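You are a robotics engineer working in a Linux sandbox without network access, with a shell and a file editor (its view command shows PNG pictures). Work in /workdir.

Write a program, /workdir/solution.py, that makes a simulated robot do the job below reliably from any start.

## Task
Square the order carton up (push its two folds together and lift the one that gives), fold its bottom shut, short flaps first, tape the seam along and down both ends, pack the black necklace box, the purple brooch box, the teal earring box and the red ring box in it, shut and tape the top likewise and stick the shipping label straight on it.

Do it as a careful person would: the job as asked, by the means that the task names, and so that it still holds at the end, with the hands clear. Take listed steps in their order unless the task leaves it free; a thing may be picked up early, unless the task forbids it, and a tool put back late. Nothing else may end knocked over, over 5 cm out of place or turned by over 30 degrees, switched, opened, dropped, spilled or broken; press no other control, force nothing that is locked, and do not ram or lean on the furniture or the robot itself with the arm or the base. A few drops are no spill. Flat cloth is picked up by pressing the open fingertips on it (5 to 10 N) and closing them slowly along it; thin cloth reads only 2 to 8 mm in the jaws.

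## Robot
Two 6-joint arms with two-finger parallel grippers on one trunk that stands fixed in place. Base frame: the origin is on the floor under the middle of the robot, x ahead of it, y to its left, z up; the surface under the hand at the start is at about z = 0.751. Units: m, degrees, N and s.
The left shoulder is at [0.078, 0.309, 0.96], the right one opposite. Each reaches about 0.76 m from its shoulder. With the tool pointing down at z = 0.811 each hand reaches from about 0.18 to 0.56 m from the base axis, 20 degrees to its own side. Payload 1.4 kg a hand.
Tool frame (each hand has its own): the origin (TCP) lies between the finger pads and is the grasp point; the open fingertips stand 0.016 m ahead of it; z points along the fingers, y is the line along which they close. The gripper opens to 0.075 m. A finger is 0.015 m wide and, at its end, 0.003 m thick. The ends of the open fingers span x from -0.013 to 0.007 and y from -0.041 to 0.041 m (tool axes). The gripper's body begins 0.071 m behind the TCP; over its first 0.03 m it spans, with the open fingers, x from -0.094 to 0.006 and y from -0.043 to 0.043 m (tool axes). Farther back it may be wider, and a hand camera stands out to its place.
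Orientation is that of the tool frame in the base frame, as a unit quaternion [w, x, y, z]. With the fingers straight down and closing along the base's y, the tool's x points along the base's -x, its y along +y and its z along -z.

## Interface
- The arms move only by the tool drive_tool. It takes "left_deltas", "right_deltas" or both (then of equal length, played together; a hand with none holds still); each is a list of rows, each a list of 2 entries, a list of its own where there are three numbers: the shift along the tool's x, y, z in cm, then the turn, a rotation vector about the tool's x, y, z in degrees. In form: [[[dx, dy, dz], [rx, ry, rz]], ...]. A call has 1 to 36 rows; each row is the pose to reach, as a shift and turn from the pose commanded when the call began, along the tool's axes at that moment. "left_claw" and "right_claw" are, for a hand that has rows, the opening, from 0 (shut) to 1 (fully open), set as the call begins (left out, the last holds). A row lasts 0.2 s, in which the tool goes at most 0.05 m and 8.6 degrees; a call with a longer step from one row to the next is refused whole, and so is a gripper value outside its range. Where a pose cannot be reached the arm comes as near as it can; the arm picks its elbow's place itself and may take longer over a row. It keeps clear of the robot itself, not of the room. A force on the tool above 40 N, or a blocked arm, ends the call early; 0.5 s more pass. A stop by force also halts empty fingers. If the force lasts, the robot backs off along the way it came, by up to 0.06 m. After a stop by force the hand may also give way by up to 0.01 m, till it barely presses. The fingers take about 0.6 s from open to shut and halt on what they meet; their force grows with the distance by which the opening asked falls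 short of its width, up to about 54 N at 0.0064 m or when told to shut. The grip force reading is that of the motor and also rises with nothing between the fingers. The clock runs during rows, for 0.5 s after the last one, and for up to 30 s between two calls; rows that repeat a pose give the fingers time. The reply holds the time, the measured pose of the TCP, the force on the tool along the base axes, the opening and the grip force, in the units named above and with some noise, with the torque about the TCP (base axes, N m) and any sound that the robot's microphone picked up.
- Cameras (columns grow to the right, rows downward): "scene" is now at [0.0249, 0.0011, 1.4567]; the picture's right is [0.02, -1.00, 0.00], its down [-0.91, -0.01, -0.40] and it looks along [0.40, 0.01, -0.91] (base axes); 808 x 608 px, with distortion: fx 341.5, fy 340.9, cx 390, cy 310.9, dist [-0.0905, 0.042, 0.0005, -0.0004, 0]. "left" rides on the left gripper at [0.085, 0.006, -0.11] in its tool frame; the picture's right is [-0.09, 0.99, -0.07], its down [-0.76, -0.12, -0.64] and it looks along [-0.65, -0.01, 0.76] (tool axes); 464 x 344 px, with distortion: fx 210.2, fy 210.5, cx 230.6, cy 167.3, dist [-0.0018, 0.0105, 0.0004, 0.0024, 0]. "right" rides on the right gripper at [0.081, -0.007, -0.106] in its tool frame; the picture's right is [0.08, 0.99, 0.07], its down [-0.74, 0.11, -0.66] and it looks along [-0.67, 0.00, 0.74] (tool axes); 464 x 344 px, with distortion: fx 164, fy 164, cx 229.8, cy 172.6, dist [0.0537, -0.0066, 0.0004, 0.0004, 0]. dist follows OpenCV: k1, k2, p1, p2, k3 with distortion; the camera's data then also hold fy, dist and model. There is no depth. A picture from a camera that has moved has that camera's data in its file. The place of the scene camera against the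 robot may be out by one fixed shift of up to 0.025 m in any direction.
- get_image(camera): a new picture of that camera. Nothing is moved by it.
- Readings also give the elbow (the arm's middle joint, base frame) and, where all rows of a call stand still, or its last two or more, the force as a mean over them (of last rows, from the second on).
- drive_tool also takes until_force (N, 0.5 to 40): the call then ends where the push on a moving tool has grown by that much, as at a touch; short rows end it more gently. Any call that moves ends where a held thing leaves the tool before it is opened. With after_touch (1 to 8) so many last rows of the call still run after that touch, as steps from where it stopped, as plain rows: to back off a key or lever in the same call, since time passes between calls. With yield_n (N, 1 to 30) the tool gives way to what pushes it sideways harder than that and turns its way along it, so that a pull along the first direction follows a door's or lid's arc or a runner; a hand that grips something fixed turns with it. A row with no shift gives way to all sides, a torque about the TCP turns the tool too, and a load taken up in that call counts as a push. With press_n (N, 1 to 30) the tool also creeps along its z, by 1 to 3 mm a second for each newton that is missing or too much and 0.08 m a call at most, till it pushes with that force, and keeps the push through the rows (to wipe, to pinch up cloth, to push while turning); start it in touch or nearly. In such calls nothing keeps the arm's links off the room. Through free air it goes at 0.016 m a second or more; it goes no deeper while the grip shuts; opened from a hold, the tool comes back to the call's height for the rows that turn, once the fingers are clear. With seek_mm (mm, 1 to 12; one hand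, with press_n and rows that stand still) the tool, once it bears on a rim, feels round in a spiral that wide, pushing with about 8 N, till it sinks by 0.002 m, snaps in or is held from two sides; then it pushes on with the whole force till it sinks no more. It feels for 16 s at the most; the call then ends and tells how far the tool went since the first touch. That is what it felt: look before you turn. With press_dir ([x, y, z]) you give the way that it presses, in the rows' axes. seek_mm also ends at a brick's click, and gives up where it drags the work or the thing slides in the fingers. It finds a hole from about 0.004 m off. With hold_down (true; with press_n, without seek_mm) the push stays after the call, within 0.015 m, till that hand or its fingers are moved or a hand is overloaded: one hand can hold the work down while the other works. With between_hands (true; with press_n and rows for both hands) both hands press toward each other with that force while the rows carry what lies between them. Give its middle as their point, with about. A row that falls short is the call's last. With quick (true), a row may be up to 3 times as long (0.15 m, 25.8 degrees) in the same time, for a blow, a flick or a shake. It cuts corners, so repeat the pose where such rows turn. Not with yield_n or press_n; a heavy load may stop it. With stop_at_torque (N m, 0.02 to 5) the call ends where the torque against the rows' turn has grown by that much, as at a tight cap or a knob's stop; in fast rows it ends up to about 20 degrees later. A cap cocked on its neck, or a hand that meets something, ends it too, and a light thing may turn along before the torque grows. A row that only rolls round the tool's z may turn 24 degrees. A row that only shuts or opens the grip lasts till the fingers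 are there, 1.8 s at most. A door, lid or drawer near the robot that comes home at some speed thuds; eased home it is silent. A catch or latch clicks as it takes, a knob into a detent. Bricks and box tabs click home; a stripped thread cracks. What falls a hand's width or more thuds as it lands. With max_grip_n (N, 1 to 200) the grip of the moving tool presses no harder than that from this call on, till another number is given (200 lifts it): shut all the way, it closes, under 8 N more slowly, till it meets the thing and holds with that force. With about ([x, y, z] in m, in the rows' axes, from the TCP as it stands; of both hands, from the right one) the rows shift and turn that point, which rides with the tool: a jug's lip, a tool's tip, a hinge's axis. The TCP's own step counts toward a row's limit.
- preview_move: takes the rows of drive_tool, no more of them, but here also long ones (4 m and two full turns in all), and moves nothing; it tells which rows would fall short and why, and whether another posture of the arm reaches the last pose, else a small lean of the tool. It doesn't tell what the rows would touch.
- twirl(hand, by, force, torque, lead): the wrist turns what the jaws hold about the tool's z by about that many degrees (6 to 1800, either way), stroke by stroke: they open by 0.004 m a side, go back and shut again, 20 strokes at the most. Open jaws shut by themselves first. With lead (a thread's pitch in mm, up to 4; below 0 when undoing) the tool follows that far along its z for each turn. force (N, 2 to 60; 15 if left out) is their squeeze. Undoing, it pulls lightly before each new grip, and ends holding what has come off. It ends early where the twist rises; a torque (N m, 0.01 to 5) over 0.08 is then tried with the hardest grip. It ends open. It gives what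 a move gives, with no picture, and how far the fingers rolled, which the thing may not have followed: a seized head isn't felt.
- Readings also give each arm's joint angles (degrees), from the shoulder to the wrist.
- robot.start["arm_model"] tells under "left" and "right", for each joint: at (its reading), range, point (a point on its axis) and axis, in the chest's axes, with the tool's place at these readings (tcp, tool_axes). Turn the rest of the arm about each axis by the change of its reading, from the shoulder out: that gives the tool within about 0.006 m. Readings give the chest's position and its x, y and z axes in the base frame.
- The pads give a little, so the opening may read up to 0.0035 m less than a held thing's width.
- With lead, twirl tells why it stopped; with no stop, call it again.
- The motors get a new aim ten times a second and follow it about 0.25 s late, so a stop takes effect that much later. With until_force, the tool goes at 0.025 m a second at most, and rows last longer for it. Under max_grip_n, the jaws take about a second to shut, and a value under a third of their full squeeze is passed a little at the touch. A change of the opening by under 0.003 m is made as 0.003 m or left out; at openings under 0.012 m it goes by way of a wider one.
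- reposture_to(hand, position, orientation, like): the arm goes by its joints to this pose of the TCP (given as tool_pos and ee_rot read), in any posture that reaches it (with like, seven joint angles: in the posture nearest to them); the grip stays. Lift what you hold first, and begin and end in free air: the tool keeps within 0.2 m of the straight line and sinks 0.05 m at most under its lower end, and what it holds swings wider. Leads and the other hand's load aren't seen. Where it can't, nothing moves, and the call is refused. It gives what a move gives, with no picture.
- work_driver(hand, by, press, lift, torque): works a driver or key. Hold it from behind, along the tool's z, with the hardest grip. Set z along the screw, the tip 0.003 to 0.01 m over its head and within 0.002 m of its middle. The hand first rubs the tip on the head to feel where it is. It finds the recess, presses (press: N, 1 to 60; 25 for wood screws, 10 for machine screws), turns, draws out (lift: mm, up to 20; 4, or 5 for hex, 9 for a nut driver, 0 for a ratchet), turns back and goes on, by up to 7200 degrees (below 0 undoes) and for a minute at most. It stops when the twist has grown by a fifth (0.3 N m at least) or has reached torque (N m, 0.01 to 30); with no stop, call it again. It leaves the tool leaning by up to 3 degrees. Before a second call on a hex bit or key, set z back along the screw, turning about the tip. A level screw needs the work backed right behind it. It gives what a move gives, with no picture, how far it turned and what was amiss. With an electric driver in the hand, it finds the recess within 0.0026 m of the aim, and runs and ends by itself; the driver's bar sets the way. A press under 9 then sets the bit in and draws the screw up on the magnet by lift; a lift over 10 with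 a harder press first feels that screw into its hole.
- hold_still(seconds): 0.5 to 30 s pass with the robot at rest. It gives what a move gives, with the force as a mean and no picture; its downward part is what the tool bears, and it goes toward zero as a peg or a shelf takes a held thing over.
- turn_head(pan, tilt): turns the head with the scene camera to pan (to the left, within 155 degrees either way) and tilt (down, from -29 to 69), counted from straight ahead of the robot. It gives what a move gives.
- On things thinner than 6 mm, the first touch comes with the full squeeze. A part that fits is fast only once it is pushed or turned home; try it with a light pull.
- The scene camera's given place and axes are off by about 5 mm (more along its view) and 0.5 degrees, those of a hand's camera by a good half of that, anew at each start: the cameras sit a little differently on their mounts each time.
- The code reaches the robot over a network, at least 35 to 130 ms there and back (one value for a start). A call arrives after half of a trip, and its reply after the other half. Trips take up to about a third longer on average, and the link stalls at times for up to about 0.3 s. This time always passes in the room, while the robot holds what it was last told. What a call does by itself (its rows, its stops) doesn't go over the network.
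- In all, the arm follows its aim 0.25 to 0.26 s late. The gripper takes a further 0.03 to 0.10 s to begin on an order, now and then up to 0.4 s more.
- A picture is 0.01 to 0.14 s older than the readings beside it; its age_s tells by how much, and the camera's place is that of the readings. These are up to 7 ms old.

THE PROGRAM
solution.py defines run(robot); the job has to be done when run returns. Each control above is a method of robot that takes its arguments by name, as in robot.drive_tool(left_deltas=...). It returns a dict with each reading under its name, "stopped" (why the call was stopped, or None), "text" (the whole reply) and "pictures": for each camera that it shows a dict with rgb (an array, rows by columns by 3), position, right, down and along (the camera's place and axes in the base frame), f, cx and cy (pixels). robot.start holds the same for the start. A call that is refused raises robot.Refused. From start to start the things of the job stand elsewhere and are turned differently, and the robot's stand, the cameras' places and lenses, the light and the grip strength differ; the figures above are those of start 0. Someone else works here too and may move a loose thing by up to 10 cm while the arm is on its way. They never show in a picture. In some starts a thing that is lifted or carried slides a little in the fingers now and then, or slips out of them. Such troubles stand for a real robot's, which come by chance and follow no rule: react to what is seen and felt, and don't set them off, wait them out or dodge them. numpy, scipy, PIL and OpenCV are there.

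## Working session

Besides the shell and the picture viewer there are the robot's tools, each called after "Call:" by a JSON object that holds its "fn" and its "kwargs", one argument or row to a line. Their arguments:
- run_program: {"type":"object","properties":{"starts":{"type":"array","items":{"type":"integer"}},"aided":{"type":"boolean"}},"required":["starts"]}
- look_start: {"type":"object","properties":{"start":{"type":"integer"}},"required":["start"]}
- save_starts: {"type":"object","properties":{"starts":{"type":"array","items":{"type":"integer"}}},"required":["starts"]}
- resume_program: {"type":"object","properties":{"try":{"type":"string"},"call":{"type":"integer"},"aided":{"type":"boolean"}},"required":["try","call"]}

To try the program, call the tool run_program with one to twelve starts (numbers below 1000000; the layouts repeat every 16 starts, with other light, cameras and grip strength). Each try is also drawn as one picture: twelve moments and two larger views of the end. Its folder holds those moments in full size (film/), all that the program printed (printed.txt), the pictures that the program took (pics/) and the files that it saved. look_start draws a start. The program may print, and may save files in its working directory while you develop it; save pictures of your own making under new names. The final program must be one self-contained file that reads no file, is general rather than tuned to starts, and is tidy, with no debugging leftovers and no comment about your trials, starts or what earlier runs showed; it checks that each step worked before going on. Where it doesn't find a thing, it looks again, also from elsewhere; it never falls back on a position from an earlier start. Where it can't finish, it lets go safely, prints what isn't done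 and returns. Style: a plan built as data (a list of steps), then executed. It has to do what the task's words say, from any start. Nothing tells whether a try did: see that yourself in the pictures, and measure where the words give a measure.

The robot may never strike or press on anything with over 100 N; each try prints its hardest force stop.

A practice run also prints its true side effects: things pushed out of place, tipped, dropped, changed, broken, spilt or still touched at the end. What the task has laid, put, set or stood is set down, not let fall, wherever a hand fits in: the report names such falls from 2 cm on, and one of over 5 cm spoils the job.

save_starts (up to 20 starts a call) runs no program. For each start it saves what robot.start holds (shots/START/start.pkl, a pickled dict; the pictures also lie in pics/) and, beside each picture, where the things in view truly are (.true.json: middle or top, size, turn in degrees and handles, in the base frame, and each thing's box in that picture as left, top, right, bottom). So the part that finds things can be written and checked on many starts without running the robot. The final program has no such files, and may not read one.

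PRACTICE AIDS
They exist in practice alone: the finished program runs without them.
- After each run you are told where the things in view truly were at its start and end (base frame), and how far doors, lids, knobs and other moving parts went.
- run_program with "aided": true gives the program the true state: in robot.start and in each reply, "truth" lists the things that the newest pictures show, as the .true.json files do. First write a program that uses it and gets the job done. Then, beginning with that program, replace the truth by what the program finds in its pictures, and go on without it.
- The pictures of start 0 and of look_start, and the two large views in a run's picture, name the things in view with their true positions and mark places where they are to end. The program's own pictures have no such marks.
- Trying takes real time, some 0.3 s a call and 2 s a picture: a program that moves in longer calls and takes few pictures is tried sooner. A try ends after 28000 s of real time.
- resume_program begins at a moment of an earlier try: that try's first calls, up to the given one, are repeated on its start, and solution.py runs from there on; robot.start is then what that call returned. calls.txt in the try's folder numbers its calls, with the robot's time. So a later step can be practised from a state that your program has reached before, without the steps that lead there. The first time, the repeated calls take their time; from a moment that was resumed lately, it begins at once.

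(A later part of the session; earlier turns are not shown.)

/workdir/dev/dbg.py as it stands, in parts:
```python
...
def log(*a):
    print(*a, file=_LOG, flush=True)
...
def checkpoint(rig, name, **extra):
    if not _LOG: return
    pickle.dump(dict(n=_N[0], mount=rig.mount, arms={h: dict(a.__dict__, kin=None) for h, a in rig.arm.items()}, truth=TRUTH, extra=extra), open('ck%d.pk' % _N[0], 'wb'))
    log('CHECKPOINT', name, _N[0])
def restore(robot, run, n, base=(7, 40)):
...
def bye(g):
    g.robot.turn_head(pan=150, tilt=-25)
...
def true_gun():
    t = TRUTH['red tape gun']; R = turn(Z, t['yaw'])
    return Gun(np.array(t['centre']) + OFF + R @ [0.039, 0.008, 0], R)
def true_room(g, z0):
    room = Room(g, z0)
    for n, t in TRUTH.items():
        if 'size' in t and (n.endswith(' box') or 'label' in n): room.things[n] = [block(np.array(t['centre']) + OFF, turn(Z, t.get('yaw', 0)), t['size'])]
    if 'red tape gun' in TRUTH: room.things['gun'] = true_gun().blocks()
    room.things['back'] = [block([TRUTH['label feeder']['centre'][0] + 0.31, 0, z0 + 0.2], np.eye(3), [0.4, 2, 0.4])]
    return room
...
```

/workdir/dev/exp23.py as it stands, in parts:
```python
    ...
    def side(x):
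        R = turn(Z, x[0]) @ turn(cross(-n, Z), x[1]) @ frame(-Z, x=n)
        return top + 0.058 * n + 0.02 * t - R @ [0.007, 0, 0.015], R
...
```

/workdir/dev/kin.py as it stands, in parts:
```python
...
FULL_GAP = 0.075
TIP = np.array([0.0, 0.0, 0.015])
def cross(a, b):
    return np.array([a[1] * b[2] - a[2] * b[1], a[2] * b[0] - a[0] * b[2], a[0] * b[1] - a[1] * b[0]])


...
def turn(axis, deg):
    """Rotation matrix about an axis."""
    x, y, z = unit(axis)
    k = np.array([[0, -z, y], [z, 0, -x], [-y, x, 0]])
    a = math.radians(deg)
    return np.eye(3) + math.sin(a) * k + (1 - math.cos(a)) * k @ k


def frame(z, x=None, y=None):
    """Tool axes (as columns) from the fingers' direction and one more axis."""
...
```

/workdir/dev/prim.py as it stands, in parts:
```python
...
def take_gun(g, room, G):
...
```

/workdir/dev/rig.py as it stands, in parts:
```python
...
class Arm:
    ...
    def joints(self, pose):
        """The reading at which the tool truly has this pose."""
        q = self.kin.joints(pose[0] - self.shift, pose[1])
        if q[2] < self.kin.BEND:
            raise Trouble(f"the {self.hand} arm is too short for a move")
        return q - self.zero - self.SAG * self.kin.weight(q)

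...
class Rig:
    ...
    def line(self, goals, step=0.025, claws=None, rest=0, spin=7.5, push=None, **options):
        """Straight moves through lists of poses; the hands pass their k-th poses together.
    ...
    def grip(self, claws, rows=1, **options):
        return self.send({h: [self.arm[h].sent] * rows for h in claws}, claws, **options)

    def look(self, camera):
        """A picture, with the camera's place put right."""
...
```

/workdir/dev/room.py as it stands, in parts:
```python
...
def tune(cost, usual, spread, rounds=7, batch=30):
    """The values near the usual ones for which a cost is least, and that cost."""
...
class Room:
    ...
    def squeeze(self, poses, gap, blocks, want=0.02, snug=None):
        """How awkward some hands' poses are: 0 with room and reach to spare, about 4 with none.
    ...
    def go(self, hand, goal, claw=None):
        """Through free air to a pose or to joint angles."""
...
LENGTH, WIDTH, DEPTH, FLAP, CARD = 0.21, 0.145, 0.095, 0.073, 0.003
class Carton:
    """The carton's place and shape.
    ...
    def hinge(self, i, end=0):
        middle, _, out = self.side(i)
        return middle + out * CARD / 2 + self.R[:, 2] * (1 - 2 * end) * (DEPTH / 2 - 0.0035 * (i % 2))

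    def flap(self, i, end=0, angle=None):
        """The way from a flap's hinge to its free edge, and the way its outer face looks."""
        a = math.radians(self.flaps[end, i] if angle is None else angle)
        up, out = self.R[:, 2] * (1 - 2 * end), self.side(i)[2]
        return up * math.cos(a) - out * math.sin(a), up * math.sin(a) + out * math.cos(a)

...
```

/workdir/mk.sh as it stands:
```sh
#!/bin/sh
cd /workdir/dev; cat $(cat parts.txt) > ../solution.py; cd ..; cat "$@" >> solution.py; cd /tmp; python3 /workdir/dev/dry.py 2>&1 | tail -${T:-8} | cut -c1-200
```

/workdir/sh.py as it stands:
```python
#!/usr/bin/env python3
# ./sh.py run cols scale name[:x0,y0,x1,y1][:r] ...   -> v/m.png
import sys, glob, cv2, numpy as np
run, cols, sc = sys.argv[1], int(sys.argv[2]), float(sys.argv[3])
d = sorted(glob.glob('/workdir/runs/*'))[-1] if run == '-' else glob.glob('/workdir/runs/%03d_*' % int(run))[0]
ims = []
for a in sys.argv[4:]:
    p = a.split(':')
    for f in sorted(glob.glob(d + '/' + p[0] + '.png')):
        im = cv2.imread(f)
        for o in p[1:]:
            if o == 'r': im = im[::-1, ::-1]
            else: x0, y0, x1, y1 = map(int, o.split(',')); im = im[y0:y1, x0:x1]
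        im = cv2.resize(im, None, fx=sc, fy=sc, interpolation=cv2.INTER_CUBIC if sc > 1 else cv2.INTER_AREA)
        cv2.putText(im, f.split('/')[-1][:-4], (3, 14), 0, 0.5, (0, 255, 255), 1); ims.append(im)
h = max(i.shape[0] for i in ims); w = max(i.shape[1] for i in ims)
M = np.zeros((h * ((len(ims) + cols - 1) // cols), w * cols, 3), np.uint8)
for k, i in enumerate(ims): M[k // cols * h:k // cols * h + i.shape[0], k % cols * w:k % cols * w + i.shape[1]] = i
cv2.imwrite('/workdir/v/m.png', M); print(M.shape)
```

```bash
cd /workdir && cat > dev/exp35.py <<'EOF'
def long_flaps(g, room, c):
    u, v = c.R[:, 0], c.R[:, 1]; GAP = 0.032; L = g.arm['left']; Rr = g.arm['right']; TW = 60
    def pinch(y, a, back=0):
        run, face = c.flap(2, 0, a)
        return c.hinge(2) + (FLAP - 0.014 + back) * run + y[1] * u, turn(u, a) @ turn(-v, y[0]) @ frame(-Z, x=-u)
    def left(x, a, r, out=0):
        run, face = c.flap(2, 0, a); R = turn(Z, x[1]) @ turn(cross(u, Z), x[0]) @ frame(-Z, x=-u)
        return c.hinge(2) + r * run + (0.0015 + out) * face + x[5] * u - R @ [0.007, GAP / 2, 0.015], R
    def right(x, a, r, out=0):
        run, face = c.flap(0, 0, a); n = c.side(0)[2]
        R = turn(cross(Z, n), x[2]) @ turn(Z, x[3]) @ turn(cross(u, Z), x[4]) @ frame(-Z, x=-u)
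        return c.hinge(0) + (r + 0.002) * run + (0.004 + out) * face + (x[5] + 0.03) * u - R @ TIP, R
    blocks = room.blocks(['carton'])
    y = [67.539, -0.077]
    x, k = tune(lambda x: sum(room.squeeze(p, {'left': GAP, 'right': 0}, blocks) for p in ({'left': pinch(y, TW), 'right': right(x, 0, 0.09, 0.015)}, {'left': pinch(y, TW), 'right': right(x, 90, 0.048)}, {'left': left(x, 90, 0.059), 'right': right(x, 90, 0.048)})),
                [55, -20, 42, 0, -5, -0.05], [10, 10, 8, 15, 10, 0.008], 5, 20); log('long', x, k, L.joints(pinch(y, TW)))
    g.line({'left': [pinch(y, a) for a in (42, 51, TW)]}, push={'left': -4 * Z})
    c.flaps[0] = 0, 90, TW, 90; room.things['carton'] = c.blocks()
    room.go('right', right(x, 0, 0.09, 0.015), 0)
    g.line({'right': [right(x, 0, 0.06, 0.015), right(x, 0, 0.06)]})
    flat = np.array([1, 1, 0]); more = np.zeros(3)
    for a in (15, 28, 42, 58, 75, 90):
        F = -c.flap(0, 0, a)[1] * 5.5 + more
        g.line({'left': pinch(y, TW), 'right': right(x, a, 0.06 - a / 90 * 0.012)}, step=0.007, push={'right': F, 'left': -F * flat - 3 * Z})
        more = np.clip(more + Rr.felt - F, -3, 3)
    pin = right(x, 90, 0.048); g.look('scene')
    g.line({'left': [pinch(y, 45), pinch(y, 28)], 'right': pin}, step=0.008, push={'right': -9 * Z, 'left': 0 * Z}); g.grip({'left': GAP / FULL_GAP})
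    g.line({'left': left(x, 28, 0.06, 0.004)}, step=0.01)
    more = np.zeros(3)
    for a in (42, 56, 72, 90):
        F = -c.flap(2, 0, a)[1] * min(5, (a - 28) / 6) + more
        g.line({'right': pin, 'left': left(x, a, 0.06 - 0.003 * a / 90)}, step=0.007, push={'left': F, 'right': -0.6 * F * flat - 9 * Z})
        more = np.clip(more + L.felt - F, -3, 3)
    g.look('scene')
    g.line({'left': L.aim, 'right': pin}, rest=3, push={'left': -20 * Z, 'right': 0 * Z})
    g.line({'right': [(pin[0] + 0.015 * Z, pin[1]), right(x, 90, -0.02, 0.05)]})
def run(robot):
    g, ex = restore(robot, 48, 333, base=(47, 323)); z0 = ex['z0']; c = Carton(**ex['c'])
    room = true_room(g, z0)
    room.things = {k: v for k, v in room.things.items() if not k.endswith('box') or 'gift' in k}; room.things['carton'] = c.blocks()
    long_flaps(g, room, c); g.look('scene'); g.look('left')
    c.flaps[0] = 90; room.things['carton'] = c.blocks()
    checkpoint(g, 'long', z0=z0, c=c.__dict__)
    take_gun(g, room, true_gun())
    checkpoint(g, 'gun', z0=z0, c=c.__dict__)
    bye(g)
EOF
./mk.sh dev/prim.py dev/exp35.py; cat dev/exp22.py dev/exp23.py dev/exp24.py dev/exp26.py
```

```text
long [ 53.63  -24.184  42.851  -1.303  -8.516  -0.05 ] 0.006957911917490525 [-62.258  42.76  118.332 -62.023  31.131  55.029]
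askew 0
dry ok: 27 calls, 29 s
def gunR(t, tilt):
    c = cross(Z, t); a = turn(c, 45 - tilt) @ unit(-t - Z); return np.c_[a, cross(c, a), c]
def news(g):
    for t in g.reply.get('truth') or []:
        if 'tape' in t['name'] and 'gun' not in t['name']: log('  T', t)
def run(robot):
    g, ex = restore(robot, 28, 125); z0 = ex['z0']; g.look('scene')
    room = true_room(g, z0); c = true_carton(g); room.things['carton'] = c.blocks()
    A = g.arm['right']; G = true_gun(); p, R = A.pose
    A.at = R.T @ (G.at(G.ROLLER) - p); RG = G.R.T @ R; log(A.at, rotvec(RG.T @ turn(Y, -25) @ frame(-Z, x=X)))
    room.carry('right', 'gun')
    t = -c.R[:, 0]; top = c.p + (DEPTH / 2 + 0.002) * Z
    def at(s, z, tilt):
        R = gunR(t, tilt) @ RG; return top + s * t + z * Z - R @ A.at, R
    def where():
        p, R = A.pose; d = p + R @ A.at - top; k = cross(Z, t)
        log('   roller s %.0f c %.0f z %.0f' % (1000 * d @ t, 1000 * d @ k, 1000 * d[2]), 'F', np.round([A.felt @ t, A.felt @ k, A.felt[2]], 1)); news(g)
    def mv(ps, F, **k):
        g.line({'right': [at(*p) for p in ps]}, push={'right': F[0] * t + F[1] * Z}, **{'step': 0.006, **k}); where()
    room.go('right', at(-0.155, -0.045, 85)); where(); g.look('scene')
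    mv([(-0.12, -0.045, 85)], (0, 0)); mv([(-0.12, -0.045, 85)], (3, 0), rest=2)
    mv([(-0.12, -0.02, 85)], (3, 1)); mv([(-0.12, 0.0, 85)], (3, 1)); mv([(-0.1165, 0.0085, 85)], (3, -1.5), step=0.003); mv([(-0.105, 0.012, 85)], (2, -4), step=0.003); g.look('scene')
    mv([(-0.08, 0.012, 85)], (2, -4)); mv([(-0.03, 0.012, 85)], (2, -4)); g.look('scene'); g.look('left'); g.look('right')
    checkpoint(g, 'taping', z0=z0, RG=RG, c=c.__dict__)
    bye(g)
def run(robot):
    g, ex = restore(robot, 29, 140); z0 = ex['z0']; RG = ex['RG']; c = Carton(**ex['c'])
    room = true_room(g, z0); room.things['carton'] = c.blocks(); del room.things['gun']
    A, L = g.arm['right'], g.arm['left']
    t = -c.R[:, 0]; top = c.p + (DEPTH / 2 + 0.002) * Z; n = c.R[:, 1]
    def at(s, z, tilt):
        R = gunR(t, tilt) @ RG; return top + s * t + z * Z - R @ A.at, R
    def where():
        p, R = A.pose; d = p + R @ A.at - top; k = cross(Z, t); a = (R @ RG.T)[:, 0]
        log('   roller s %.0f c %.0f z %.0f tilt %.0f' % (1000 * d @ t, 1000 * d @ k, 1000 * d[2], math.degrees(math.atan2(-a[2], -a @ t))), 'F', np.round([A.felt @ t, A.felt @ k, A.felt[2]], 1)); news(g)
    def mv(ps, F, **k):
        g.line({'right': [at(*p) for p in ps]}, push={'right': F[0] * t + F[1] * Z}, **{'step': 0.006, **k}); where()
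    lane = np.array([block(top + 0.15 * Z, c.R, [0.6, 0.06, 0.3])])
    def side(x):
        R = turn(Z, x[0]) @ turn(cross(-n, Z), x[1]) @ frame(-Z, x=n)
        return top + 0.058 * n + 0.02 * t - R @ [0.007, 0, 0.015], R
    x, k = tune(lambda x: room.squeeze({'left': side(x)}, 0.01, room.blocks(['carton'])) + room.squeeze({'left': side(x)}, 0.01, lane, 0.015), [25, 60], [15, 8]); log(x, k)
    g.line({'left': L.aim, 'right': at(-0.005, 0.012, 85)}, rest=2, push={'left': 0 * Z, 'right': -6 * Z})
    S = side(x); g.line({'left': [(L.aim[0] + 0.015 * Z, L.aim[1]), (S[0] + 0.015 * Z, S[1]), S]}); g.line({'left': S}, rest=2, push={'left': -9 * Z})
    mv([(0.095, 0.012, 50)], (0.3, -4), step=0.012); mv([(0.108, 0.012, 30)], (0, -4), step=0.003); g.look('scene')
    mv([(0.1175, 0.0085, 25)], (-2, -2), step=0.003); mv([(0.121, 0, 22)], (-3, 0), step=0.003); mv([(0.121, -0.03, 22)], (-3, 0)); mv([(0.121, -0.06, 22)], (-3, 0)); g.look('scene')
    checkpoint(g, 'down', **ex)
    for tilt in (35, 45, 52): mv([(0.121, -0.06, tilt)], (-3, 0))
    g.look('scene'); g.look('left')
    bye(g)
def run(robot):
    g, ex = restore(robot, 30, 145, base=(29, 140)); z0 = ex['z0']; RG = ex['RG']; c = Carton(**ex['c'])
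    room = true_room(g, z0); room.things['carton'] = c.blocks(); del room.things['gun']
    A, L = g.arm['right'], g.arm['left']
    t = -c.R[:, 0]; top = c.p + (DEPTH / 2 + 0.002) * Z; n = c.R[:, 1]
    def at(s, z, tilt):
        R = gunR(t, tilt) @ RG; return top + s * t + z * Z - R @ A.at, R
    def where():
        p, R = A.pose; d = p + R @ A.at - top; k = cross(Z, t); a = (R @ RG.T)[:, 0]
        log('   roller s %.0f c %.0f z %.0f tilt %.0f' % (1000 * d @ t, 1000 * d @ k, 1000 * d[2], math.degrees(math.atan2(-a[2], -a @ t))), 'F', np.round([A.felt @ t, A.felt @ k, A.felt[2]], 1)); news(g)
    def mv(ps, F, **k):
        g.line({'right': [at(*p) for p in ps]}, push={'right': F[0] * t + F[1] * Z}, **{'step': 0.006, **k}); where()
    mv([(0.126, 0.012, 30)], (0.8, 0), step=0.004)
    mv([(0.130, 0.0, 27), (0.126, -0.012, 24)], (0.3, -0.5), step=0.004)
    mv([(0.121, -0.02, 22)], (-3, -0.8), step=0.003)
    mv([(0.121, -0.06, 22)], (-3, -0.8)); g.look('scene')
    checkpoint(g, 'down', **ex)
    for tilt in (35, 45, 52, 60):
        mv([(0.121, -0.06, tilt)], (-3, 0))
        if 'snap' in g.reply['text']: break
    g.look('scene')
    mv([(0.15, -0.055, tilt)], (0, 0)); g.look('scene'); g.look('left')
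    bye(g)
def run(robot):
    g, ex = restore(robot, 31, 148, base=(29, 140)); z0 = ex['z0']; RG = ex['RG']; c = Carton(**ex['c'])
    room = true_room(g, z0); room.things['carton'] = c.blocks(); del room.things['gun']
    A, L = g.arm['right'], g.arm['left']
    t = -c.R[:, 0]; top = c.p + (DEPTH / 2 + 0.002) * Z; n = c.R[:, 1]
    def at(s, z, tilt):
        R = gunR(t, tilt) @ RG; return top + s * t + z * Z - R @ A.at, R
    def where():
        p, R = A.pose; d = p + R @ A.at - top; k = cross(Z, t); a = (R @ RG.T)[:, 0]
        log('   roller s %.0f c %.0f z %.0f tilt %.0f' % (1000 * d @ t, 1000 * d @ k, 1000 * d[2], math.degrees(math.atan2(-a[2], -a @ t))), 'F', np.round([A.felt @ t, A.felt @ k, A.felt[2]], 1)); news(g)
    def mv(ps, F, **k):
        g.line({'right': [at(*p) for p in ps], 'left': L.aim}, push={'right': F[0] * t + F[1] * Z, 'left': -14 * Z - 0.6 * F[0] * t}, **{'step': 0.006, **k}); where()
    for F in (5, 7, 10):
        mv([(0.119, -0.012, 22)], (-F, 0), step=0.006, rest=1)
        mv([(0.119, -0.06, 22)], (-F, -0.5))
        if 'rip' in g.reply['text'].split('heard')[-1][:20]: break
    mv([(0.15, -0.055, 22)], (0, 0)); mv([(0.17, 0.1, 40)], (0, 0), step=0.03)
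    g.line({'left': L.aim}, rest=1, push={'left': 0 * Z}); g.line({'left': (L.aim[0] + 0.04 * Z, L.aim[1])})
    p, R = A.pose; room.things['gun'] = Gun(p + R @ A.at - R @ RG.T @ Gun.ROLLER, R @ RG.T).blocks(); room.carry('right', 'gun')
    import glob
    TRUTH['red tape gun'] = pickle.load(open(glob.glob('/workdir/runs/007_*/ck40.pk')[0], 'rb'))['truth']['red tape gun']; G = true_gun()
    R = turn(Z, 6) @ G.R @ RG; pose = G.at([-0.039, 0, 0]) + R @ RG.T @ (Gun.ROLLER + [0.039, 0, 0]) - R @ A.at, R; above = pose[0] + 0.07 * Z, R
    room.go('right', above); g.line({'right': (pose[0] + 0.004 * Z, R)}, step=0.015); A.weight = 0; g.line({'right': pose}, rest=1)
    g.grip({'right': 0.6}); room.drop('right'); A.at = TIP; g.line({'right': above}); room.things['gun'] = G.blocks()
    g.look('scene')
    room.things['back'] = [block([0.98, 0, z0 + 0.2], np.eye(3), [0.4, 2, 0.4])]
    for z in (1.08, 0.98, 0.9):
        peek(g, room, 'right', np.array([0.68, -0.3, z]), np.array([0.9, -0.311, z - 0.05]))
    bye(g)
```

Call:
{"fn": "resume_program", "kwargs": {
  "try": "048_start3",
  "call": 333,
  "aided": true
}}

```text
start 3: the program ran to its end; ended at 564 s after 27 calls; force stops 0; side effects: order carton front top is still touched; order gun is still touched; order carton back top is still touched; picture: runs/049_start3/film.png
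truly, at the start (base frame, m): order carton middle [0.466, -0.13, 0.746], turned -87.0 degrees; black necklace box middle [0.392, 0.201, 0.759], turned -120.0 degrees; order carton inside top [0.424, -0.132, 0.82], turned -87.0 degrees; purple brooch box middle [0.351, 0.082, 0.761], turned -90.0 degrees; teal earring box middle [0.457, 0.096, 0.76], turned -101.0 degrees; red ring box middle [0.498, 0.204, 0.765], turned -83.0 degrees; shipping label middle [0.595, 0.101, 0.82], turned -95.0 degrees; order carton left bottom flap middle [0.384, -0.101, 0.752], turned to 0.0 degrees (shut 90.0, open 0.0); order carton front bottom flap middle [0.382, -0.133, 0.746], turned to 0.0 degrees (shut 90.0, open 0.0); order carton left wall middle [0.465, -0.097, 0.752], turned to 2.0 degrees (shut 90.0, open 0.0); order carton back bottom flap middle [0.389, -0.278, 0.755], turned to 0.0 degrees (shut 90.0, open 0.0); order carton back wall middle [0.473, -0.274, 0.755], turned to 178.0 degrees (shut 90.0, open 0.0); order carton left top flap middle [0.545, -0.093, 0.752], turned to 0.0 degrees (shut 90.0, open 0.0); order carton front top flap middle [0.55, -0.126, 0.746], turned to 0.0 degrees (shut 90.0, open 0.0); order carton back top flap middle [0.557, -0.271, 0.755], turned to 0.0 degrees (shut 90.0, open 0.0); label feeder middle [0.621, 0.098, 0.782], turned -95.0 degrees
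truly, at the end (base frame, m): order carton middle [0.43, -0.225, 0.794], turned 138.0 degrees; order carton right top flap middle [0.427, -0.121, 0.838], turned to 90.0 degrees (shut 90.0, open 0.0); red tape gun middle [0.56, -0.452, 0.89], turned 33.0 degrees; order carton right wall middle [0.399, -0.097, 0.794], turned to 88.4 degrees (shut 90.0, open 0.0); order carton front top flap middle [0.455, -0.197, 0.841], turned to 90.3 degrees (shut 90.0, open 0.0); order carton back top flap middle [0.503, -0.137, 0.855], turned to 68.8 degrees (shut 90.0, open 0.0); order carton left top flap middle [0.53, -0.215, 0.838], turned to 90.0 degrees (shut 90.0, open 0.0); order carton left wall middle [0.558, -0.239, 0.794], turned to 88.4 degrees (shut 90.0, open 0.0); bracelet sleeve middle [0.652, -0.697, 0.751], turned -90.0 degrees; sold stamp middle [0.627, -0.807, 0.78], turned -90.0 degrees; leaflet middle [0.878, -0.311, 0.939], turned -88.0 degrees; ink pad middle [0.757, -0.801, 0.752], turned -177.0 degrees; impulse sealer jaw middle [0.921, -0.64, 0.894], turned to -0.0 degrees (shut 0.0, open 24.0); impulse sealer middle [0.879, -0.626, 0.795], turned -90.0 degrees
truly, parts that move: order carton left bottom flap turns from 90 (shut) to 0 (open) degrees: 0 at the start, 0 to 90 on the way, 89.9 at the end; order carton front bottom flap turns from 90 (shut) to 0 (open) degrees: 0 at the start, 0 to 0 on the way, 0 at the end; order carton left wall turns from 90 (shut) to 0 (open) degrees: 2 at the start, 2 to 89.1 on the way, 88.4 at the end; order carton back bottom flap turns from 90 (shut) to 0 (open) degrees: 0 at the start, 0 to 0 on the way, 0 at the end; order carton back wall turns from 90 (shut) to 0 (open) degrees: 178 at the start, 90.9 to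 178 on the way, 91.6 at the end; order carton left top flap turns from 90 (shut) to 0 (open) degrees: 0 at the start, 0 to 102.2 on the way, 90 at the end; order carton front top flap turns from 90 (shut) to 0 (open) degrees: 0 at the start, -8.1 to 90.3 on the way, 90.3 at the end; order carton back top flap turns from 90 (shut) to 0 (open) degrees: 0 at the start, -0.3 to 68.8 on the way, 68.8 at the end
```

```bash
cd /workdir && ./lg 40 190; cat dev/exp14.py dev/exp11.py; ls start0 start0/pics
```

```text
/workdir/runs/049_start3/
long [ 53.63  -24.184  42.851  -1.303  -8.516  -0.05 ] 0.006957911917490525 [-62.258  42.76  118.332 -62.023  31.131  55.029]
#334 t=531 l[416 -108 869] e[0 0 1] f[-1 1 -3] g2.0  C[0.399,-0.233,0.794] y131 t90 ftf=-8 ktf=59 label[0.592,0.126,0.82] y-123 t0 lbf=90 ltf=87 lw=89 rbf=90 rtf=88
#335 t=534 r[364 -241 941] e[-1 1 -1] f[0 0 0] g0.0  
#336 t=535 r[371 -234 909] e[-5 -3 -3] f[1 2 -1] g0.0  C[0.401,-0.232,0.794] y132 t90
#337 t=536 l[417 -105 870] e[1 4 2] f[-3 -5 -3] g2.0 r[377 -227 898] e[-11 -6 -11] f[6 6 -1] g0.0  C[0.407,-0.228,0.794] y134 t90
#338 t=537 l[416 -105 869] e[0 3 0] f[-5 -7 -4] g2.0 r[392 -217 893] e[-5 -4 -10] f[6 6 0] g0.0  C[0.41,-0.229,0.794] y136 t90 ftf=14 ktf=60
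#339 t=538 l[415 -106 869] e[0 3 0] f[-4 -7 -4] g2.2 r[408 -210 898] e[3 -4 4] f[6 8 -3] g0.0  C[0.411,-0.229,0.794] y136 t90 ftf=28
#340 t=539 l[418 -103 868] e[2 5 0] f[-5 -6 -4] g2.5 r[417 -203 895] e[5 -3 13] f[8 9 -9] g0.0  C[0.419,-0.227,0.794] y139 t90 ftf=34 ktf=61
#341 t=540 l[420 -101 868] e[4 7 0] f[-4 -5 -4] g2.5 r[425 -199 893] e[9 -2 26] f[9 11 -17] g0.0  C[0.425,-0.225,0.794] y140 t90 ftf=38
#342 t=541 l[422 -98 868] e[6 10 0] f[-4 -4 -3] g2.7 r[430 -196 891] e[13 0 37] f[9 11 -20] g0.0  C[0.429,-0.222,0.794] y141 t90 ftf=40
PIC 343s gun[0.559,-0.454,0.774] y34 t0
#344 t=543 l[443 -84 898] e[9 9 7] f[2 -4 -4] g2.5 r[430 -198 856] e[14 -2 2] f[-3 -2 -7] g0.0  C[0.431,-0.224,0.796] y140 t88 ftf=90 ktf=28 ltf=90 lw=88 rtf=90
#345 t=544 l[435 -89 891] e[2 4 0] f[-3 2 1] g32.5  C[0.431,-0.225,0.794] y139 t90 ftf=88 ktf=27
#346 t=546 l[441 -105 909] e[4 3 0] f[-1 0 0] g32.5  ktf=36
#347 t=547 l[428 -116 896] e[3 1 -1] f[-2 -1 -1] g32.5 r[428 -199 852] e[12 -3 -1] f[-3 -1 -6] g0.0  C[0.431,-0.226,0.794] y139 t90 ftf=90 ktf=53
#348 t=548 l[400 -129 877] e[-18 -5 -10] f[-2 2 -1] g32.5 r[429 -199 853] e[12 -3 -1] f[-2 -1 -6] g0.0  
#349 t=549 l[399 -130 872] e[-14 -1 0] f[1 1 -3] g32.3 r[429 -201 853] e[13 -5 -1] f[-3 -2 -7] g0.0  ktf=54
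#350 t=550 l[397 -136 859] e[-15 -5 5] f[5 1 -4] g31.8 r[428 -200 852] e[12 -4 -1] f[-5 -2 -6] g0.0  ktf=64
PIC 351s 
#352 t=552 l[392 -139 855] e[-19 -9 0] f[1 2 -21] g32.0 r[423 -196 853] e[6 0 -1] f[-3 -1 1] g0.0  C[0.43,-0.225,0.794] y138 t90 ktf=69
#353 t=553 r[365 -240 903] e[0 1 -1] f[-2 -2 2] g0.0  
PIC 354s 
PIC 355l 
CHECKPOINT long 355
askew 0
#356 t=555 r[532 -489 833] e[-1 1 -1] f[0 0 0] g60.0  
#357 t=557 r[532 -491 765] e[-1 -1 2] f[0 0 0] g60.0  gun[0.559,-0.454,0.774] y35 t1
#358 t=559 r[533 -492 766] e[0 -3 2] f[0 0 0] g22.0  gun[0.561,-0.453,0.774] y33 t1
#359 t=561 r[532 -492 881] e[-1 -2 -3] f[-1 0 0] g22.0  gun[0.56,-0.452,0.89] y33 t1
CHECKPOINT gun 359

def stand_up(g, room, c, place, yaw):
    L = g.arm['left']; z0 = room.level
    def local(x):
        s, b, pitch = x[:3]
        p = c.R.T @ (c.hinge(2) - c.p) + [s, 0, FLAP - 0.012]
        R = frame(turn(Y, -b) @ -Z, x=-X)
        return p, R, R @ turn(X, -pitch * np.sign(R[1, 1]) * -1)
    def ends(x):
        p, R, Rp = local(x); end = Carton([x[3], x[4], z0 + DEPTH / 2 + FLAP], turn(Z, x[5]), c.skew)
        grasp = c.p + c.R @ p, c.R @ Rp
        return (grasp[0] - 0.045 * c.R @ R[:, 2], grasp[1]), grasp, (end.p + end.R @ p, end.R @ R), end
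    blocks = room.blocks(['carton']); rest = room.blocks(['carton', 'table'])
    def cost(x):
        a, b, e, end = ends(x)
        return (sum(room.squeeze({'left': p}, 0.035, blocks) for p in (a, b, e, (e[0] + 0.04 * Z, e[1])))
                + 4 * max(0, 1 - distances(filled(end.blocks()[8:], 0.05), rest).min() / 0.04) ** 2)
    x, k = tune(cost, [-0.01, 35, 12, *place, yaw], [0.02, 8, 8, 0.03, 0.03, 15]); log('stand', x, k)
    a, b, e, end = ends(x); log('tool z', b[1][:, 2], L.joints(b), L.joints(e))
    room.go('left', a, 0.45)
    g.line({'left': b}, step=0.012); g.line({'left': (b[0] + 0.012 * Z, b[1])}, step=0.004, claws={'left': 0})
    g.look('scene')
    g.line({'left': [(b[0] + 0.15 * Z, blend(b, e, 0.3)[1]), (e[0] + 0.04 * Z, e[1])]})
    g.line({'left': e}, step=0.01); g.grip({'left': 0.4})
    g.line({'left': (e[0] - 0.05 * e[1][:, 2], e[1])})
    return end

def set_walls(g, room, c, top):
    u = c.R[:, 0]; A, _, C, _ = c.corners(); ang0 = math.degrees(math.atan2(*(C - A)[1::-1]))
    def state(th, ang):
        k = math.degrees(math.atan2(WIDTH * math.sin(math.radians(th)), LENGTH + WIDTH * math.cos(math.radians(th))))
        return Carton(c.p, turn(Z, ang - k), th, c.flaps)
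    GAP = 0.024
    def poses(x, th, back=0):
        m = state(th, ang0); out = {}
        for h, i, (yaw, down, z) in (('left', 0, x[:3]), ('right', 2, x[3:])):
            d = turn(Z, ang0 + 90 * i) @ X; t = turn(Z, yaw) @ d
            R = frame(t * math.cos(math.radians(down)) - Z * math.sin(math.radians(down)), x=-t - Z)
            depth = GAP / 2 / math.tan(math.radians(th / 2))
            out[h] = m.corners()[i] + z * Z + d * (0.002 - back) - R @ TIP, R
        return out, m
    blocks = room.blocks(['carton'])
    def cost(x):
        return sum(room.squeeze(p, GAP, blocks, snug=m.blocks()) for p, m in (poses(x, c.skew, 0.03), poses(x, c.skew), poses(x, 90), poses(x, top)))
    x, k = tune(cost, [0, 20, 0, 0, 25, 0], [15, 15, 0.01] * 2); log('walls', x, k)
def run(robot):
    g, ex = restore(robot, 17, 55); z0 = ex['z0']
    room = true_room(g, z0); c = true_carton(g); room.things['carton'] = c.blocks()
    t = time.time()
    c = stand_up(g, room, c, [0.42, -0.2], -60); room.things['carton'] = c.blocks(); log(time.time() - t)
    g.look('scene'); checkpoint(g, 'standing', z0=z0)
    set_walls(g, room, c, 140); log(time.time() - t)
    bye(g)

def run(robot):
    g, ex = restore(robot, 7, 40); z0 = ex['z0']
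    L, Rr = g.arm['left'], g.arm['right']
    g.look('scene')
    tip = np.array([0.007, 0, 0.015])
    A, u, v = folds(z0)
    RL = turn(v, -19) @ frame(-Z, x=-v); RR = turn(v, -8) @ frame(-Z, x=-u)
    pl = A - RL @ [0, -0.003, 0.015]; pr = A + 0.355 * u - RR @ tip
    g.swing({'left': (pl - 0.012 * u + 0.12 * Z, RL), 'right': (pr + 0.012 * u + 0.12 * Z, RR)}, claws={'left': 0., 'right': 0.6})
    g.line({'left': (pl - 0.01 * u + 0.012 * Z, RL), 'right': (pr + 0.01 * u + 0.012 * Z, RR)}, step=0.015)
    g.line({'left': (pl - 0.007 * u + 0.0 * Z, RL), 'right': (pr + 0.007 * u + 0.001 * Z, RR)}, step=0.005, push={'left': -6 * Z})
    o = pr - 0.008 * u + 0.001 * Z
    g.line({'right': (o, RR)}, step=0.005, rest=1)
    g.line({'left': L.aim, 'right': Rr.aim}, rest=4, push={'left': 5 * u - 6 * Z, 'right': -7 * u})
    g.line({'left': L.aim, 'right': (o + 0.012 * Z, RR)}, step=0.002, push={'left': 14 * u - 6 * Z, 'right': -17 * u})
    g.line({'left': L.aim, 'right': (o + 0.024 * Z - 0.003 * u, RR)}, step=0.003)
    def arc(a, r=0.145, drop=0.004):
        R = turn(v, -8 - max(0, a - 40) * 0.35) @ frame(-Z, x=-u)
        return o + RR @ tip - R @ tip - 0.145 * u + turn(-v, a) @ u * r - drop * Z, R
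    def stop(a):
        R = turn(v, -a) @ frame(-Z, x=-v); return A - 0.007 * u - R @ [0, -0.003, 0.015] + 0.003 * Z, R
    g.line({'left': [stop(20), stop(21)], 'right': [arc(15), arc(20)]}, step=0.006, push={'left': 7 * u - 6 * Z, 'right': -9 * u})
    g.line({'left': [stop(a) for a in (23, 25, 27, 29)], 'right': [arc(a, drop=0.008) for a in range(25, 41, 5)]}, step=0.013, push={'left': 3 * u - 4 * Z, 'right': -4 * u - Z})
    g.line({'left': [stop(a) for a in np.linspace(30, 40, 10)], 'right': [arc(a, drop=0.012) for a in range(45, 91, 5)]}, step=0.013, push={'left': 1 * u - 3 * Z, 'right': -2 * u - 1 * Z})
    g.line({'left': L.aim, 'right': [arc(a, drop=0.012) for a in range(90, 24, -5)]}, step=0.008, push={'left': 0 * Z, 'right': 0 * u})
    g.line({'left': [(L.aim[0] - 0.02 * u + 0.01 * Z, L.aim[1]), (L.aim[0] - 0.05 * u + 0.12 * Z, L.aim[1])], 'right': (Rr.aim[0] + 0.05 * u + 0.1 * Z, Rr.aim[1])})
    g.swing({'right': np.array([-30., 0, 100, 60, 0, 0])})
    g.look('scene'); checkpoint(g, 'opened', z0=z0)
    A, u, v = folds(z0)
    P = piv('back bottom flap') - 0.055 * v - 0.03 * u
    zt = unit(v + 1.0 * u); R = frame(zt, x=-u)
    log(L.margin((P, R)), L.margin((P - 0.06 * zt, R)))
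    g.swing({'left': [(P - 0.07 * zt + 0.1 * Z, R), (P - 0.06 * zt, R)]}, claws={'left': 0.45})
    g.look('left')
    g.line({'left': (P, R)}, step=0.012); g.grip({'left': 0})
    g.look('scene')
    u2 = turn(Z, -20) @ X; M = np.column_stack([u2, -Z, np.cross(u2, -Z)]) @ np.array([u, v, Z])
    P2 = np.array([0.42, -0.1, z0 + 0.2225])
    g.line({'left': [(P + 0.12 * Z, R), (P2 + 0.06 * Z, M @ R)]})
    g.look('scene')
    g.line({'left': (P2, M @ R)}, step=0.01)
    g.look('scene'); checkpoint(g, 'standing', z0=z0)
    bye(g)
start0:
pics

start0/pics:
000_left.json
000_left.png
000_right.json
000_right.png
000_scene.json
000_scene.png
```

```bash
cd /workdir && ./sh.py 49 2 2.2 '343s:330,160,600,380' '351s:330,160,600,380'
```

```text
(484, 1188, 3)
```

View /workdir/v/m.png

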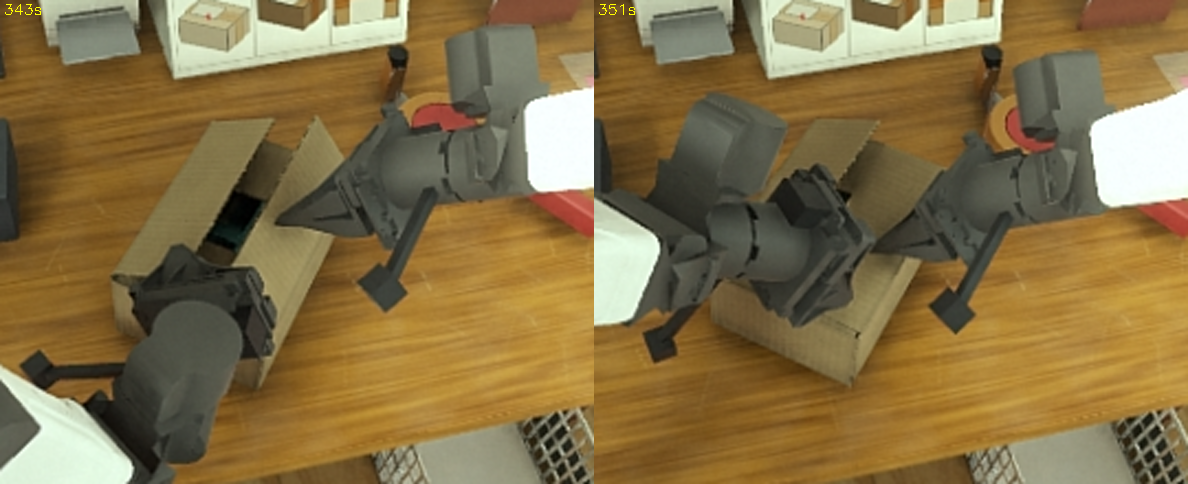

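```bash
cd /workdir && cat > dev/exp36.py <<'EOF'
def long_flaps(g, room, c):
    u, v = c.R[:, 0], c.R[:, 1]; GAP = 0.032; L = g.arm['left']; Rr = g.arm['right']; TW = 60
    def pinch(y, a, back=0):
        run, face = c.flap(2, 0, a)
        return c.hinge(2) + (FLAP - 0.014 + back) * run + y[1] * u, turn(u, a) @ turn(-v, y[0]) @ frame(-Z, x=-u)
    def left(x, a, r, out=0):
        run, face = c.flap(2, 0, a); R = turn(Z, x[1]) @ turn(cross(u, Z), x[0]) @ frame(-Z, x=-u)
        return c.hinge(2) + r * run + (0.0015 + out) * face + x[5] * u - R @ [0.007, GAP / 2, 0.015], R
    def right(x, a, r, out=0):
        run, face = c.flap(0, 0, a); n = c.side(0)[2]
        R = turn(cross(Z, n), x[2]) @ turn(Z, x[3]) @ turn(cross(u, Z), x[4]) @ frame(-Z, x=-u)
        return c.hinge(0) + (r + 0.002) * run + (0.004 + out) * face + (x[5] + 0.03) * u - R @ TIP, R
    blocks = room.blocks(['carton'])
    y = [67.539, -0.077]
    def state(a, b): return Carton(c.p, c.R, c.skew, [[a, 90, b, 90], c.flaps[1]]).blocks()
    keys = [((45, 0.04), (a, r, o), state(a, 45)) for a, r, o in ((0, 0.09, 0.015), (30, 0.056, 0), (55, 0.052, 0), (90, 0.048, 0))] + [((30, 0.04), (0, 0.06, 0), state(0, 30)), ((90, 0.059), (90, 0.048, 0), state(90, 90))]
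    x, k = tune(lambda x: sum(room.squeeze({'left': left(x, *l), 'right': right(x, *r)}, {'left': GAP, 'right': 0}, blocks, snug=b) for l, r, b in keys),
                [52, 0, 42, 0, -5, -0.05], [10, 10, 8, 15, 10, 0.008], 5, 20); log('long', x, k, L.joints(pinch(y, TW)))
    g.line({'left': [pinch(y, 45), pinch(y, 30)]}, step=0.008, push={'left': 0 * Z}); g.grip({'left': GAP / FULL_GAP})
    g.line({'left': [left(x, 30, 0.058, 0.006), left(x, 30, 0.04, 0.003)]}, step=0.01)
    room.things['carton'] = state(0, 30)
    room.go('right', right(x, 0, 0.09, 0.02), 0)
    g.line({'right': [right(x, 0, 0.06, 0.02), right(x, 0, 0.06)]})
    flat = np.array([1, 1, 0]); more = np.zeros(3)
    for a in (15, 28, 42, 58, 75, 90):
        F = -c.flap(0, 0, a)[1] * 5 + more
        g.line({'left': left(x, 45, 0.04), 'right': right(x, a, 0.06 - a / 90 * 0.012)}, step=0.007, push={'right': F, 'left': -0.7 * F * flat - 3 * Z})
        more = np.clip(more + Rr.felt - F, -3, 3)
    pin = right(x, 90, 0.048); g.look('scene')
    g.line({'left': [left(x, 30, 0.042, 0.003), left(x, 30, 0.06, 0.002)], 'right': pin}, step=0.008, push={'right': -9 * Z, 'left': 0 * Z})
    more = np.zeros(3)
    for a in (44, 58, 74, 90):
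        F = -c.flap(2, 0, a)[1] * min(5, (a - 30) / 6) + more
        g.line({'right': pin, 'left': left(x, a, 0.06 - 0.003 * a / 90)}, step=0.007, push={'left': F, 'right': -0.6 * F * flat - 9 * Z})
        more = np.clip(more + L.felt - F, -3, 3)
    g.look('scene')
    g.line({'left': L.aim, 'right': pin}, rest=3, push={'left': -20 * Z, 'right': 0 * Z})
    g.line({'right': [(pin[0] + 0.015 * Z, pin[1]), right(x, 90, -0.02, 0.05)]})
def run(robot):
    g, ex = restore(robot, 49, 334, base=(47, 323)); z0 = ex['z0']; c = Carton(**ex['c'])
    room = true_room(g, z0)
    room.things = {k: v for k, v in room.things.items() if not k.endswith('box') or 'gift' in k}; room.things['carton'] = c.blocks()
    long_flaps(g, room, c); g.look('scene'); g.look('left')
    c.flaps[0] = 90; room.things['carton'] = c.blocks()
    checkpoint(g, 'long', z0=z0, c=c.__dict__)
    take_gun(g, room, true_gun())
    checkpoint(g, 'gun', z0=z0, c=c.__dict__)
    bye(g)
EOF
./mk.sh dev/prim.py dev/exp36.py
```

```text
long [ 53.603  -8.822  45.078   5.679 -11.37   -0.051] 0.6014166291292457 [-62.258  42.76  118.332 -62.023  31.131  55.029]
askew 0
dry ok: 27 calls, 29 s
```

Call:
{"fn": "resume_program", "kwargs": {
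  "try": "049_start3",
  "call": 334,
  "aided": true
}}

```text
start 3: the program ran to its end; ended at 569 s after 29 calls; force stops 0; side effects: order carton back top is still touched; order carton front top is still touched; order gun is still touched; picture: runs/050_start3/film.png
truly, at the start (base frame, m): order carton middle [0.466, -0.13, 0.746], turned -87.0 degrees; black necklace box middle [0.392, 0.201, 0.759], turned -120.0 degrees; order carton inside top [0.424, -0.132, 0.82], turned -87.0 degrees; purple brooch box middle [0.351, 0.082, 0.761], turned -90.0 degrees; teal earring box middle [0.457, 0.096, 0.76], turned -101.0 degrees; red ring box middle [0.498, 0.204, 0.765], turned -83.0 degrees; shipping label middle [0.595, 0.101, 0.82], turned -95.0 degrees; order carton left bottom flap middle [0.384, -0.101, 0.752], turned to 0.0 degrees (shut 90.0, open 0.0); order carton front bottom flap middle [0.382, -0.133, 0.746], turned to 0.0 degrees (shut 90.0, open 0.0); order carton left wall middle [0.465, -0.097, 0.752], turned to 2.0 degrees (shut 90.0, open 0.0); order carton back bottom flap middle [0.389, -0.278, 0.755], turned to 0.0 degrees (shut 90.0, open 0.0); order carton back wall middle [0.473, -0.274, 0.755], turned to 178.0 degrees (shut 90.0, open 0.0); order carton left top flap middle [0.545, -0.093, 0.752], turned to 0.0 degrees (shut 90.0, open 0.0); order carton front top flap middle [0.55, -0.126, 0.746], turned to 0.0 degrees (shut 90.0, open 0.0); order carton back top flap middle [0.557, -0.271, 0.755], turned to 0.0 degrees (shut 90.0, open 0.0); label feeder middle [0.621, 0.098, 0.782], turned -95.0 degrees
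truly, at the end (base frame, m): order carton middle [0.417, -0.24, 0.794], turned 140.0 degrees; order carton right top flap middle [0.411, -0.137, 0.838], turned to 90.0 degrees (shut 90.0, open 0.0); order carton right wall middle [0.383, -0.114, 0.794], turned to 89.1 degrees (shut 90.0, open 0.0); red tape gun middle [0.56, -0.453, 0.892], turned 33.0 degrees; order carton back top flap middle [0.487, -0.153, 0.841], turned to 90.3 degrees (shut 90.0, open 0.0); order carton front top flap middle [0.44, -0.212, 0.841], turned to 90.3 degrees (shut 90.0, open 0.0); order carton right bottom flap middle [0.411, -0.137, 0.75], turned to 89.8 degrees (shut 90.0, open 0.0); order carton back wall middle [0.511, -0.125, 0.794], turned to 90.9 degrees (shut 90.0, open 0.0); order carton left top flap middle [0.517, -0.228, 0.838], turned to 90.0 degrees (shut 90.0, open 0.0); order carton left wall middle [0.545, -0.251, 0.794], turned to 89.1 degrees (shut 90.0, open 0.0); bracelet sleeve middle [0.652, -0.697, 0.751], turned -90.0 degrees; sold stamp middle [0.627, -0.807, 0.78], turned -90.0 degrees; leaflet middle [0.878, -0.311, 0.939], turned -88.0 degrees; ink pad middle [0.757, -0.801, 0.752], turned -177.0 degrees; impulse sealer jaw middle [0.921, -0.64, 0.894], turned to -0.0 degrees (shut 0.0, open 24.0); impulse sealer middle [0.879, -0.626, 0.795], turned -90.0 degrees
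truly, parts that move: order carton left bottom flap turns from 90 (shut) to 0 (open) degrees: 0 at the start, 0 to 89.9 on the way, 89.8 at the end; order carton front bottom flap turns from 90 (shut) to 0 (open) degrees: 0 at the start, 0 to 90.2 on the way, 90.2 at the end; order carton left wall turns from 90 (shut) to 0 (open) degrees: 2 at the start, 2 to 89.1 on the way, 89.1 at the end; order carton back bottom flap turns from 90 (shut) to 0 (open) degrees: 0 at the start, 0 to 90.2 on the way, 90.2 at the end; order carton back wall turns from 90 (shut) to 0 (open) degrees: 178 at the start, 90.9 to 178 on the way, 90.9 at the end; order carton left top flap turns from 90 (shut) to 0 (open) degrees: 0 at the start, 0 to 90 on the way, 90 at the end; order carton front top flap turns from 90 (shut) to 0 (open) degrees: 0 at the start, -8 to 90.3 on the way, 90.3 at the end; order carton back top flap turns from 90 (shut) to 0 (open) degrees: 0 at the start, 0 to 90.3 on the way, 90.3 at the end
```

```bash
cd /workdir && ./lg 40 190; ./sh.py 50 2 2.2 '*s:330,160,600,380' '*l:0,0,270,220'
```

```text
/workdir/runs/050_start3/
long [ 53.603  -8.822  45.078   5.679 -11.37   -0.051] 0.6014166291292457 [-62.258  42.76  118.332 -62.023  31.131  55.029]
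#335 t=534 l[432 -94 889] e[0 1 -1] f[1 -1 -1] g2.0  C[0.399,-0.234,0.794] y131 t90 fbf=90 ftf=-1.1 kbf=90 ktf=31 kw=91 label[0.592,0.126,0.82] y-123 t0 ltf=83 rbf=90 rtf=86 rw=89
#336 t=535 l[431 -94 889] e[-1 1 -1] f[1 -1 -1] g32.0  ktf=29
#337 t=537 l[442 -107 892] e[0 1 1] f[1 -1 -1] g32.0  
#338 t=540 r[362 -244 940] e[1 1 -1] f[0 -1 0] g0.0  
#339 t=541 r[373 -231 909] e[-2 1 -3] f[0 0 0] g0.0  ftf=0
#340 t=542 l[434 -112 883] e[1 3 0] f[-2 -4 -4] g31.2 r[390 -221 907] e[2 1 -2] f[3 2 0] g0.0  C[0.409,-0.236,0.794] y135 t90 ftf=13 ktf=41 ltf=85 lw=89 rtf=87
#341 t=544 l[436 -111 882] e[3 4 0] f[-2 -2 -3] g32.8 r[395 -217 897] e[-1 -4 -5] f[3 4 -2] g0.0  C[0.419,-0.237,0.794] y138 t90 ftf=16 ktf=43
#342 t=544 l[436 -110 882] e[3 4 -1] f[-2 -3 -3] g32.3 r[400 -209 889] e[-5 -3 -5] f[4 5 -2] g0.0  C[0.419,-0.236,0.794] y138 t90 ftf=29 ltf=86
#343 t=546 l[436 -111 882] e[3 4 -1] f[-3 -4 -3] g32.3 r[408 -200 879] e[-3 0 -2] f[3 4 -3] g0.0  ftf=50 ltf=88
#344 t=547 l[437 -110 882] e[3 4 -1] f[-2 -3 -3] g32.3 r[414 -195 868] e[-2 2 1] f[3 3 -4] g0.0  ftf=68 lbf=90 ltf=89 rtf=88
#345 t=548 l[436 -110 882] e[3 4 -1] f[-2 -3 -3] g32.3 r[416 -193 857] e[-1 3 3] f[2 2 -4] g0.0  ftf=84 rtf=89
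PIC 346s 
#347 t=549 l[441 -105 886] e[8 10 -21] f[-4 4 3] g31.0 r[418 -191 858] e[2 5 4] f[-1 -2 -10] g0.0 stopped in row 3 (left hand): the held thing left the tool; the commanded pose is now the me
#348 t=550 l[441 -105 886] e[0 0 0] f[0 0 0] g31.0  ktf=35
#349 t=551 r[416 -190 856] e[0 1 1] f[0 0 -1] g0.0  ftf=85 ltf=89
#350 t=552 l[429 -115 889] e[5 8 -8] f[-3 0 1] g31.0 r[414 -195 852] e[-2 1 -2] f[0 -1 -8] g0.0  C[0.417,-0.24,0.794] y140 t90 ftf=90 ktf=43 ltf=90 rtf=90
#351 t=553 l[406 -133 885] e[-11 -4 -1] f[-2 -1 -2] g31.0 r[413 -195 852] e[-3 1 -2] f[2 -1 -8] g0.0  ktf=64
#352 t=554 l[406 -134 868] e[-6 -1 -3] f[0 -2 -4] g31.0 r[414 -195 852] e[-3 1 -2] f[1 -1 -8] g0.0  ktf=79
#353 t=556 l[413 -134 855] e[2 0 1] f[1 -1 -5] g31.0 r[414 -194 852] e[-2 2 -1] f[-1 -1 -8] g0.0  ktf=89
PIC 354s gun[0.559,-0.454,0.774] y34 t0
#355 t=557 l[409 -136 855] e[-1 -2 1] f[0 1 -20] g30.7 r[414 -195 852] e[-2 1 -2] f[0 -1 0] g0.0  ktf=90
#356 t=559 r[366 -240 903] e[0 1 -1] f[-1 -1 1] g0.0  
PIC 357s 
PIC 358l 
CHECKPOINT long 358
askew 0
#359 t=561 r[532 -489 833] e[-1 0 -1] f[0 0 0] g60.0  
#360 t=562 r[530 -491 765] e[-2 -2 1] f[1 0 -1] g60.0  gun[0.559,-0.454,0.775] y34 t1
#361 t=564 r[531 -493 765] e[-1 -3 1] f[1 0 -1] g22.0  gun[0.561,-0.453,0.774] y33 t0
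#362 t=566 r[531 -493 881] e[-1 -3 -3] f[-1 0 0] g22.0  gun[0.56,-0.453,0.891] y33 t0
CHECKPOINT gun 362
(968, 1188, 3)
```

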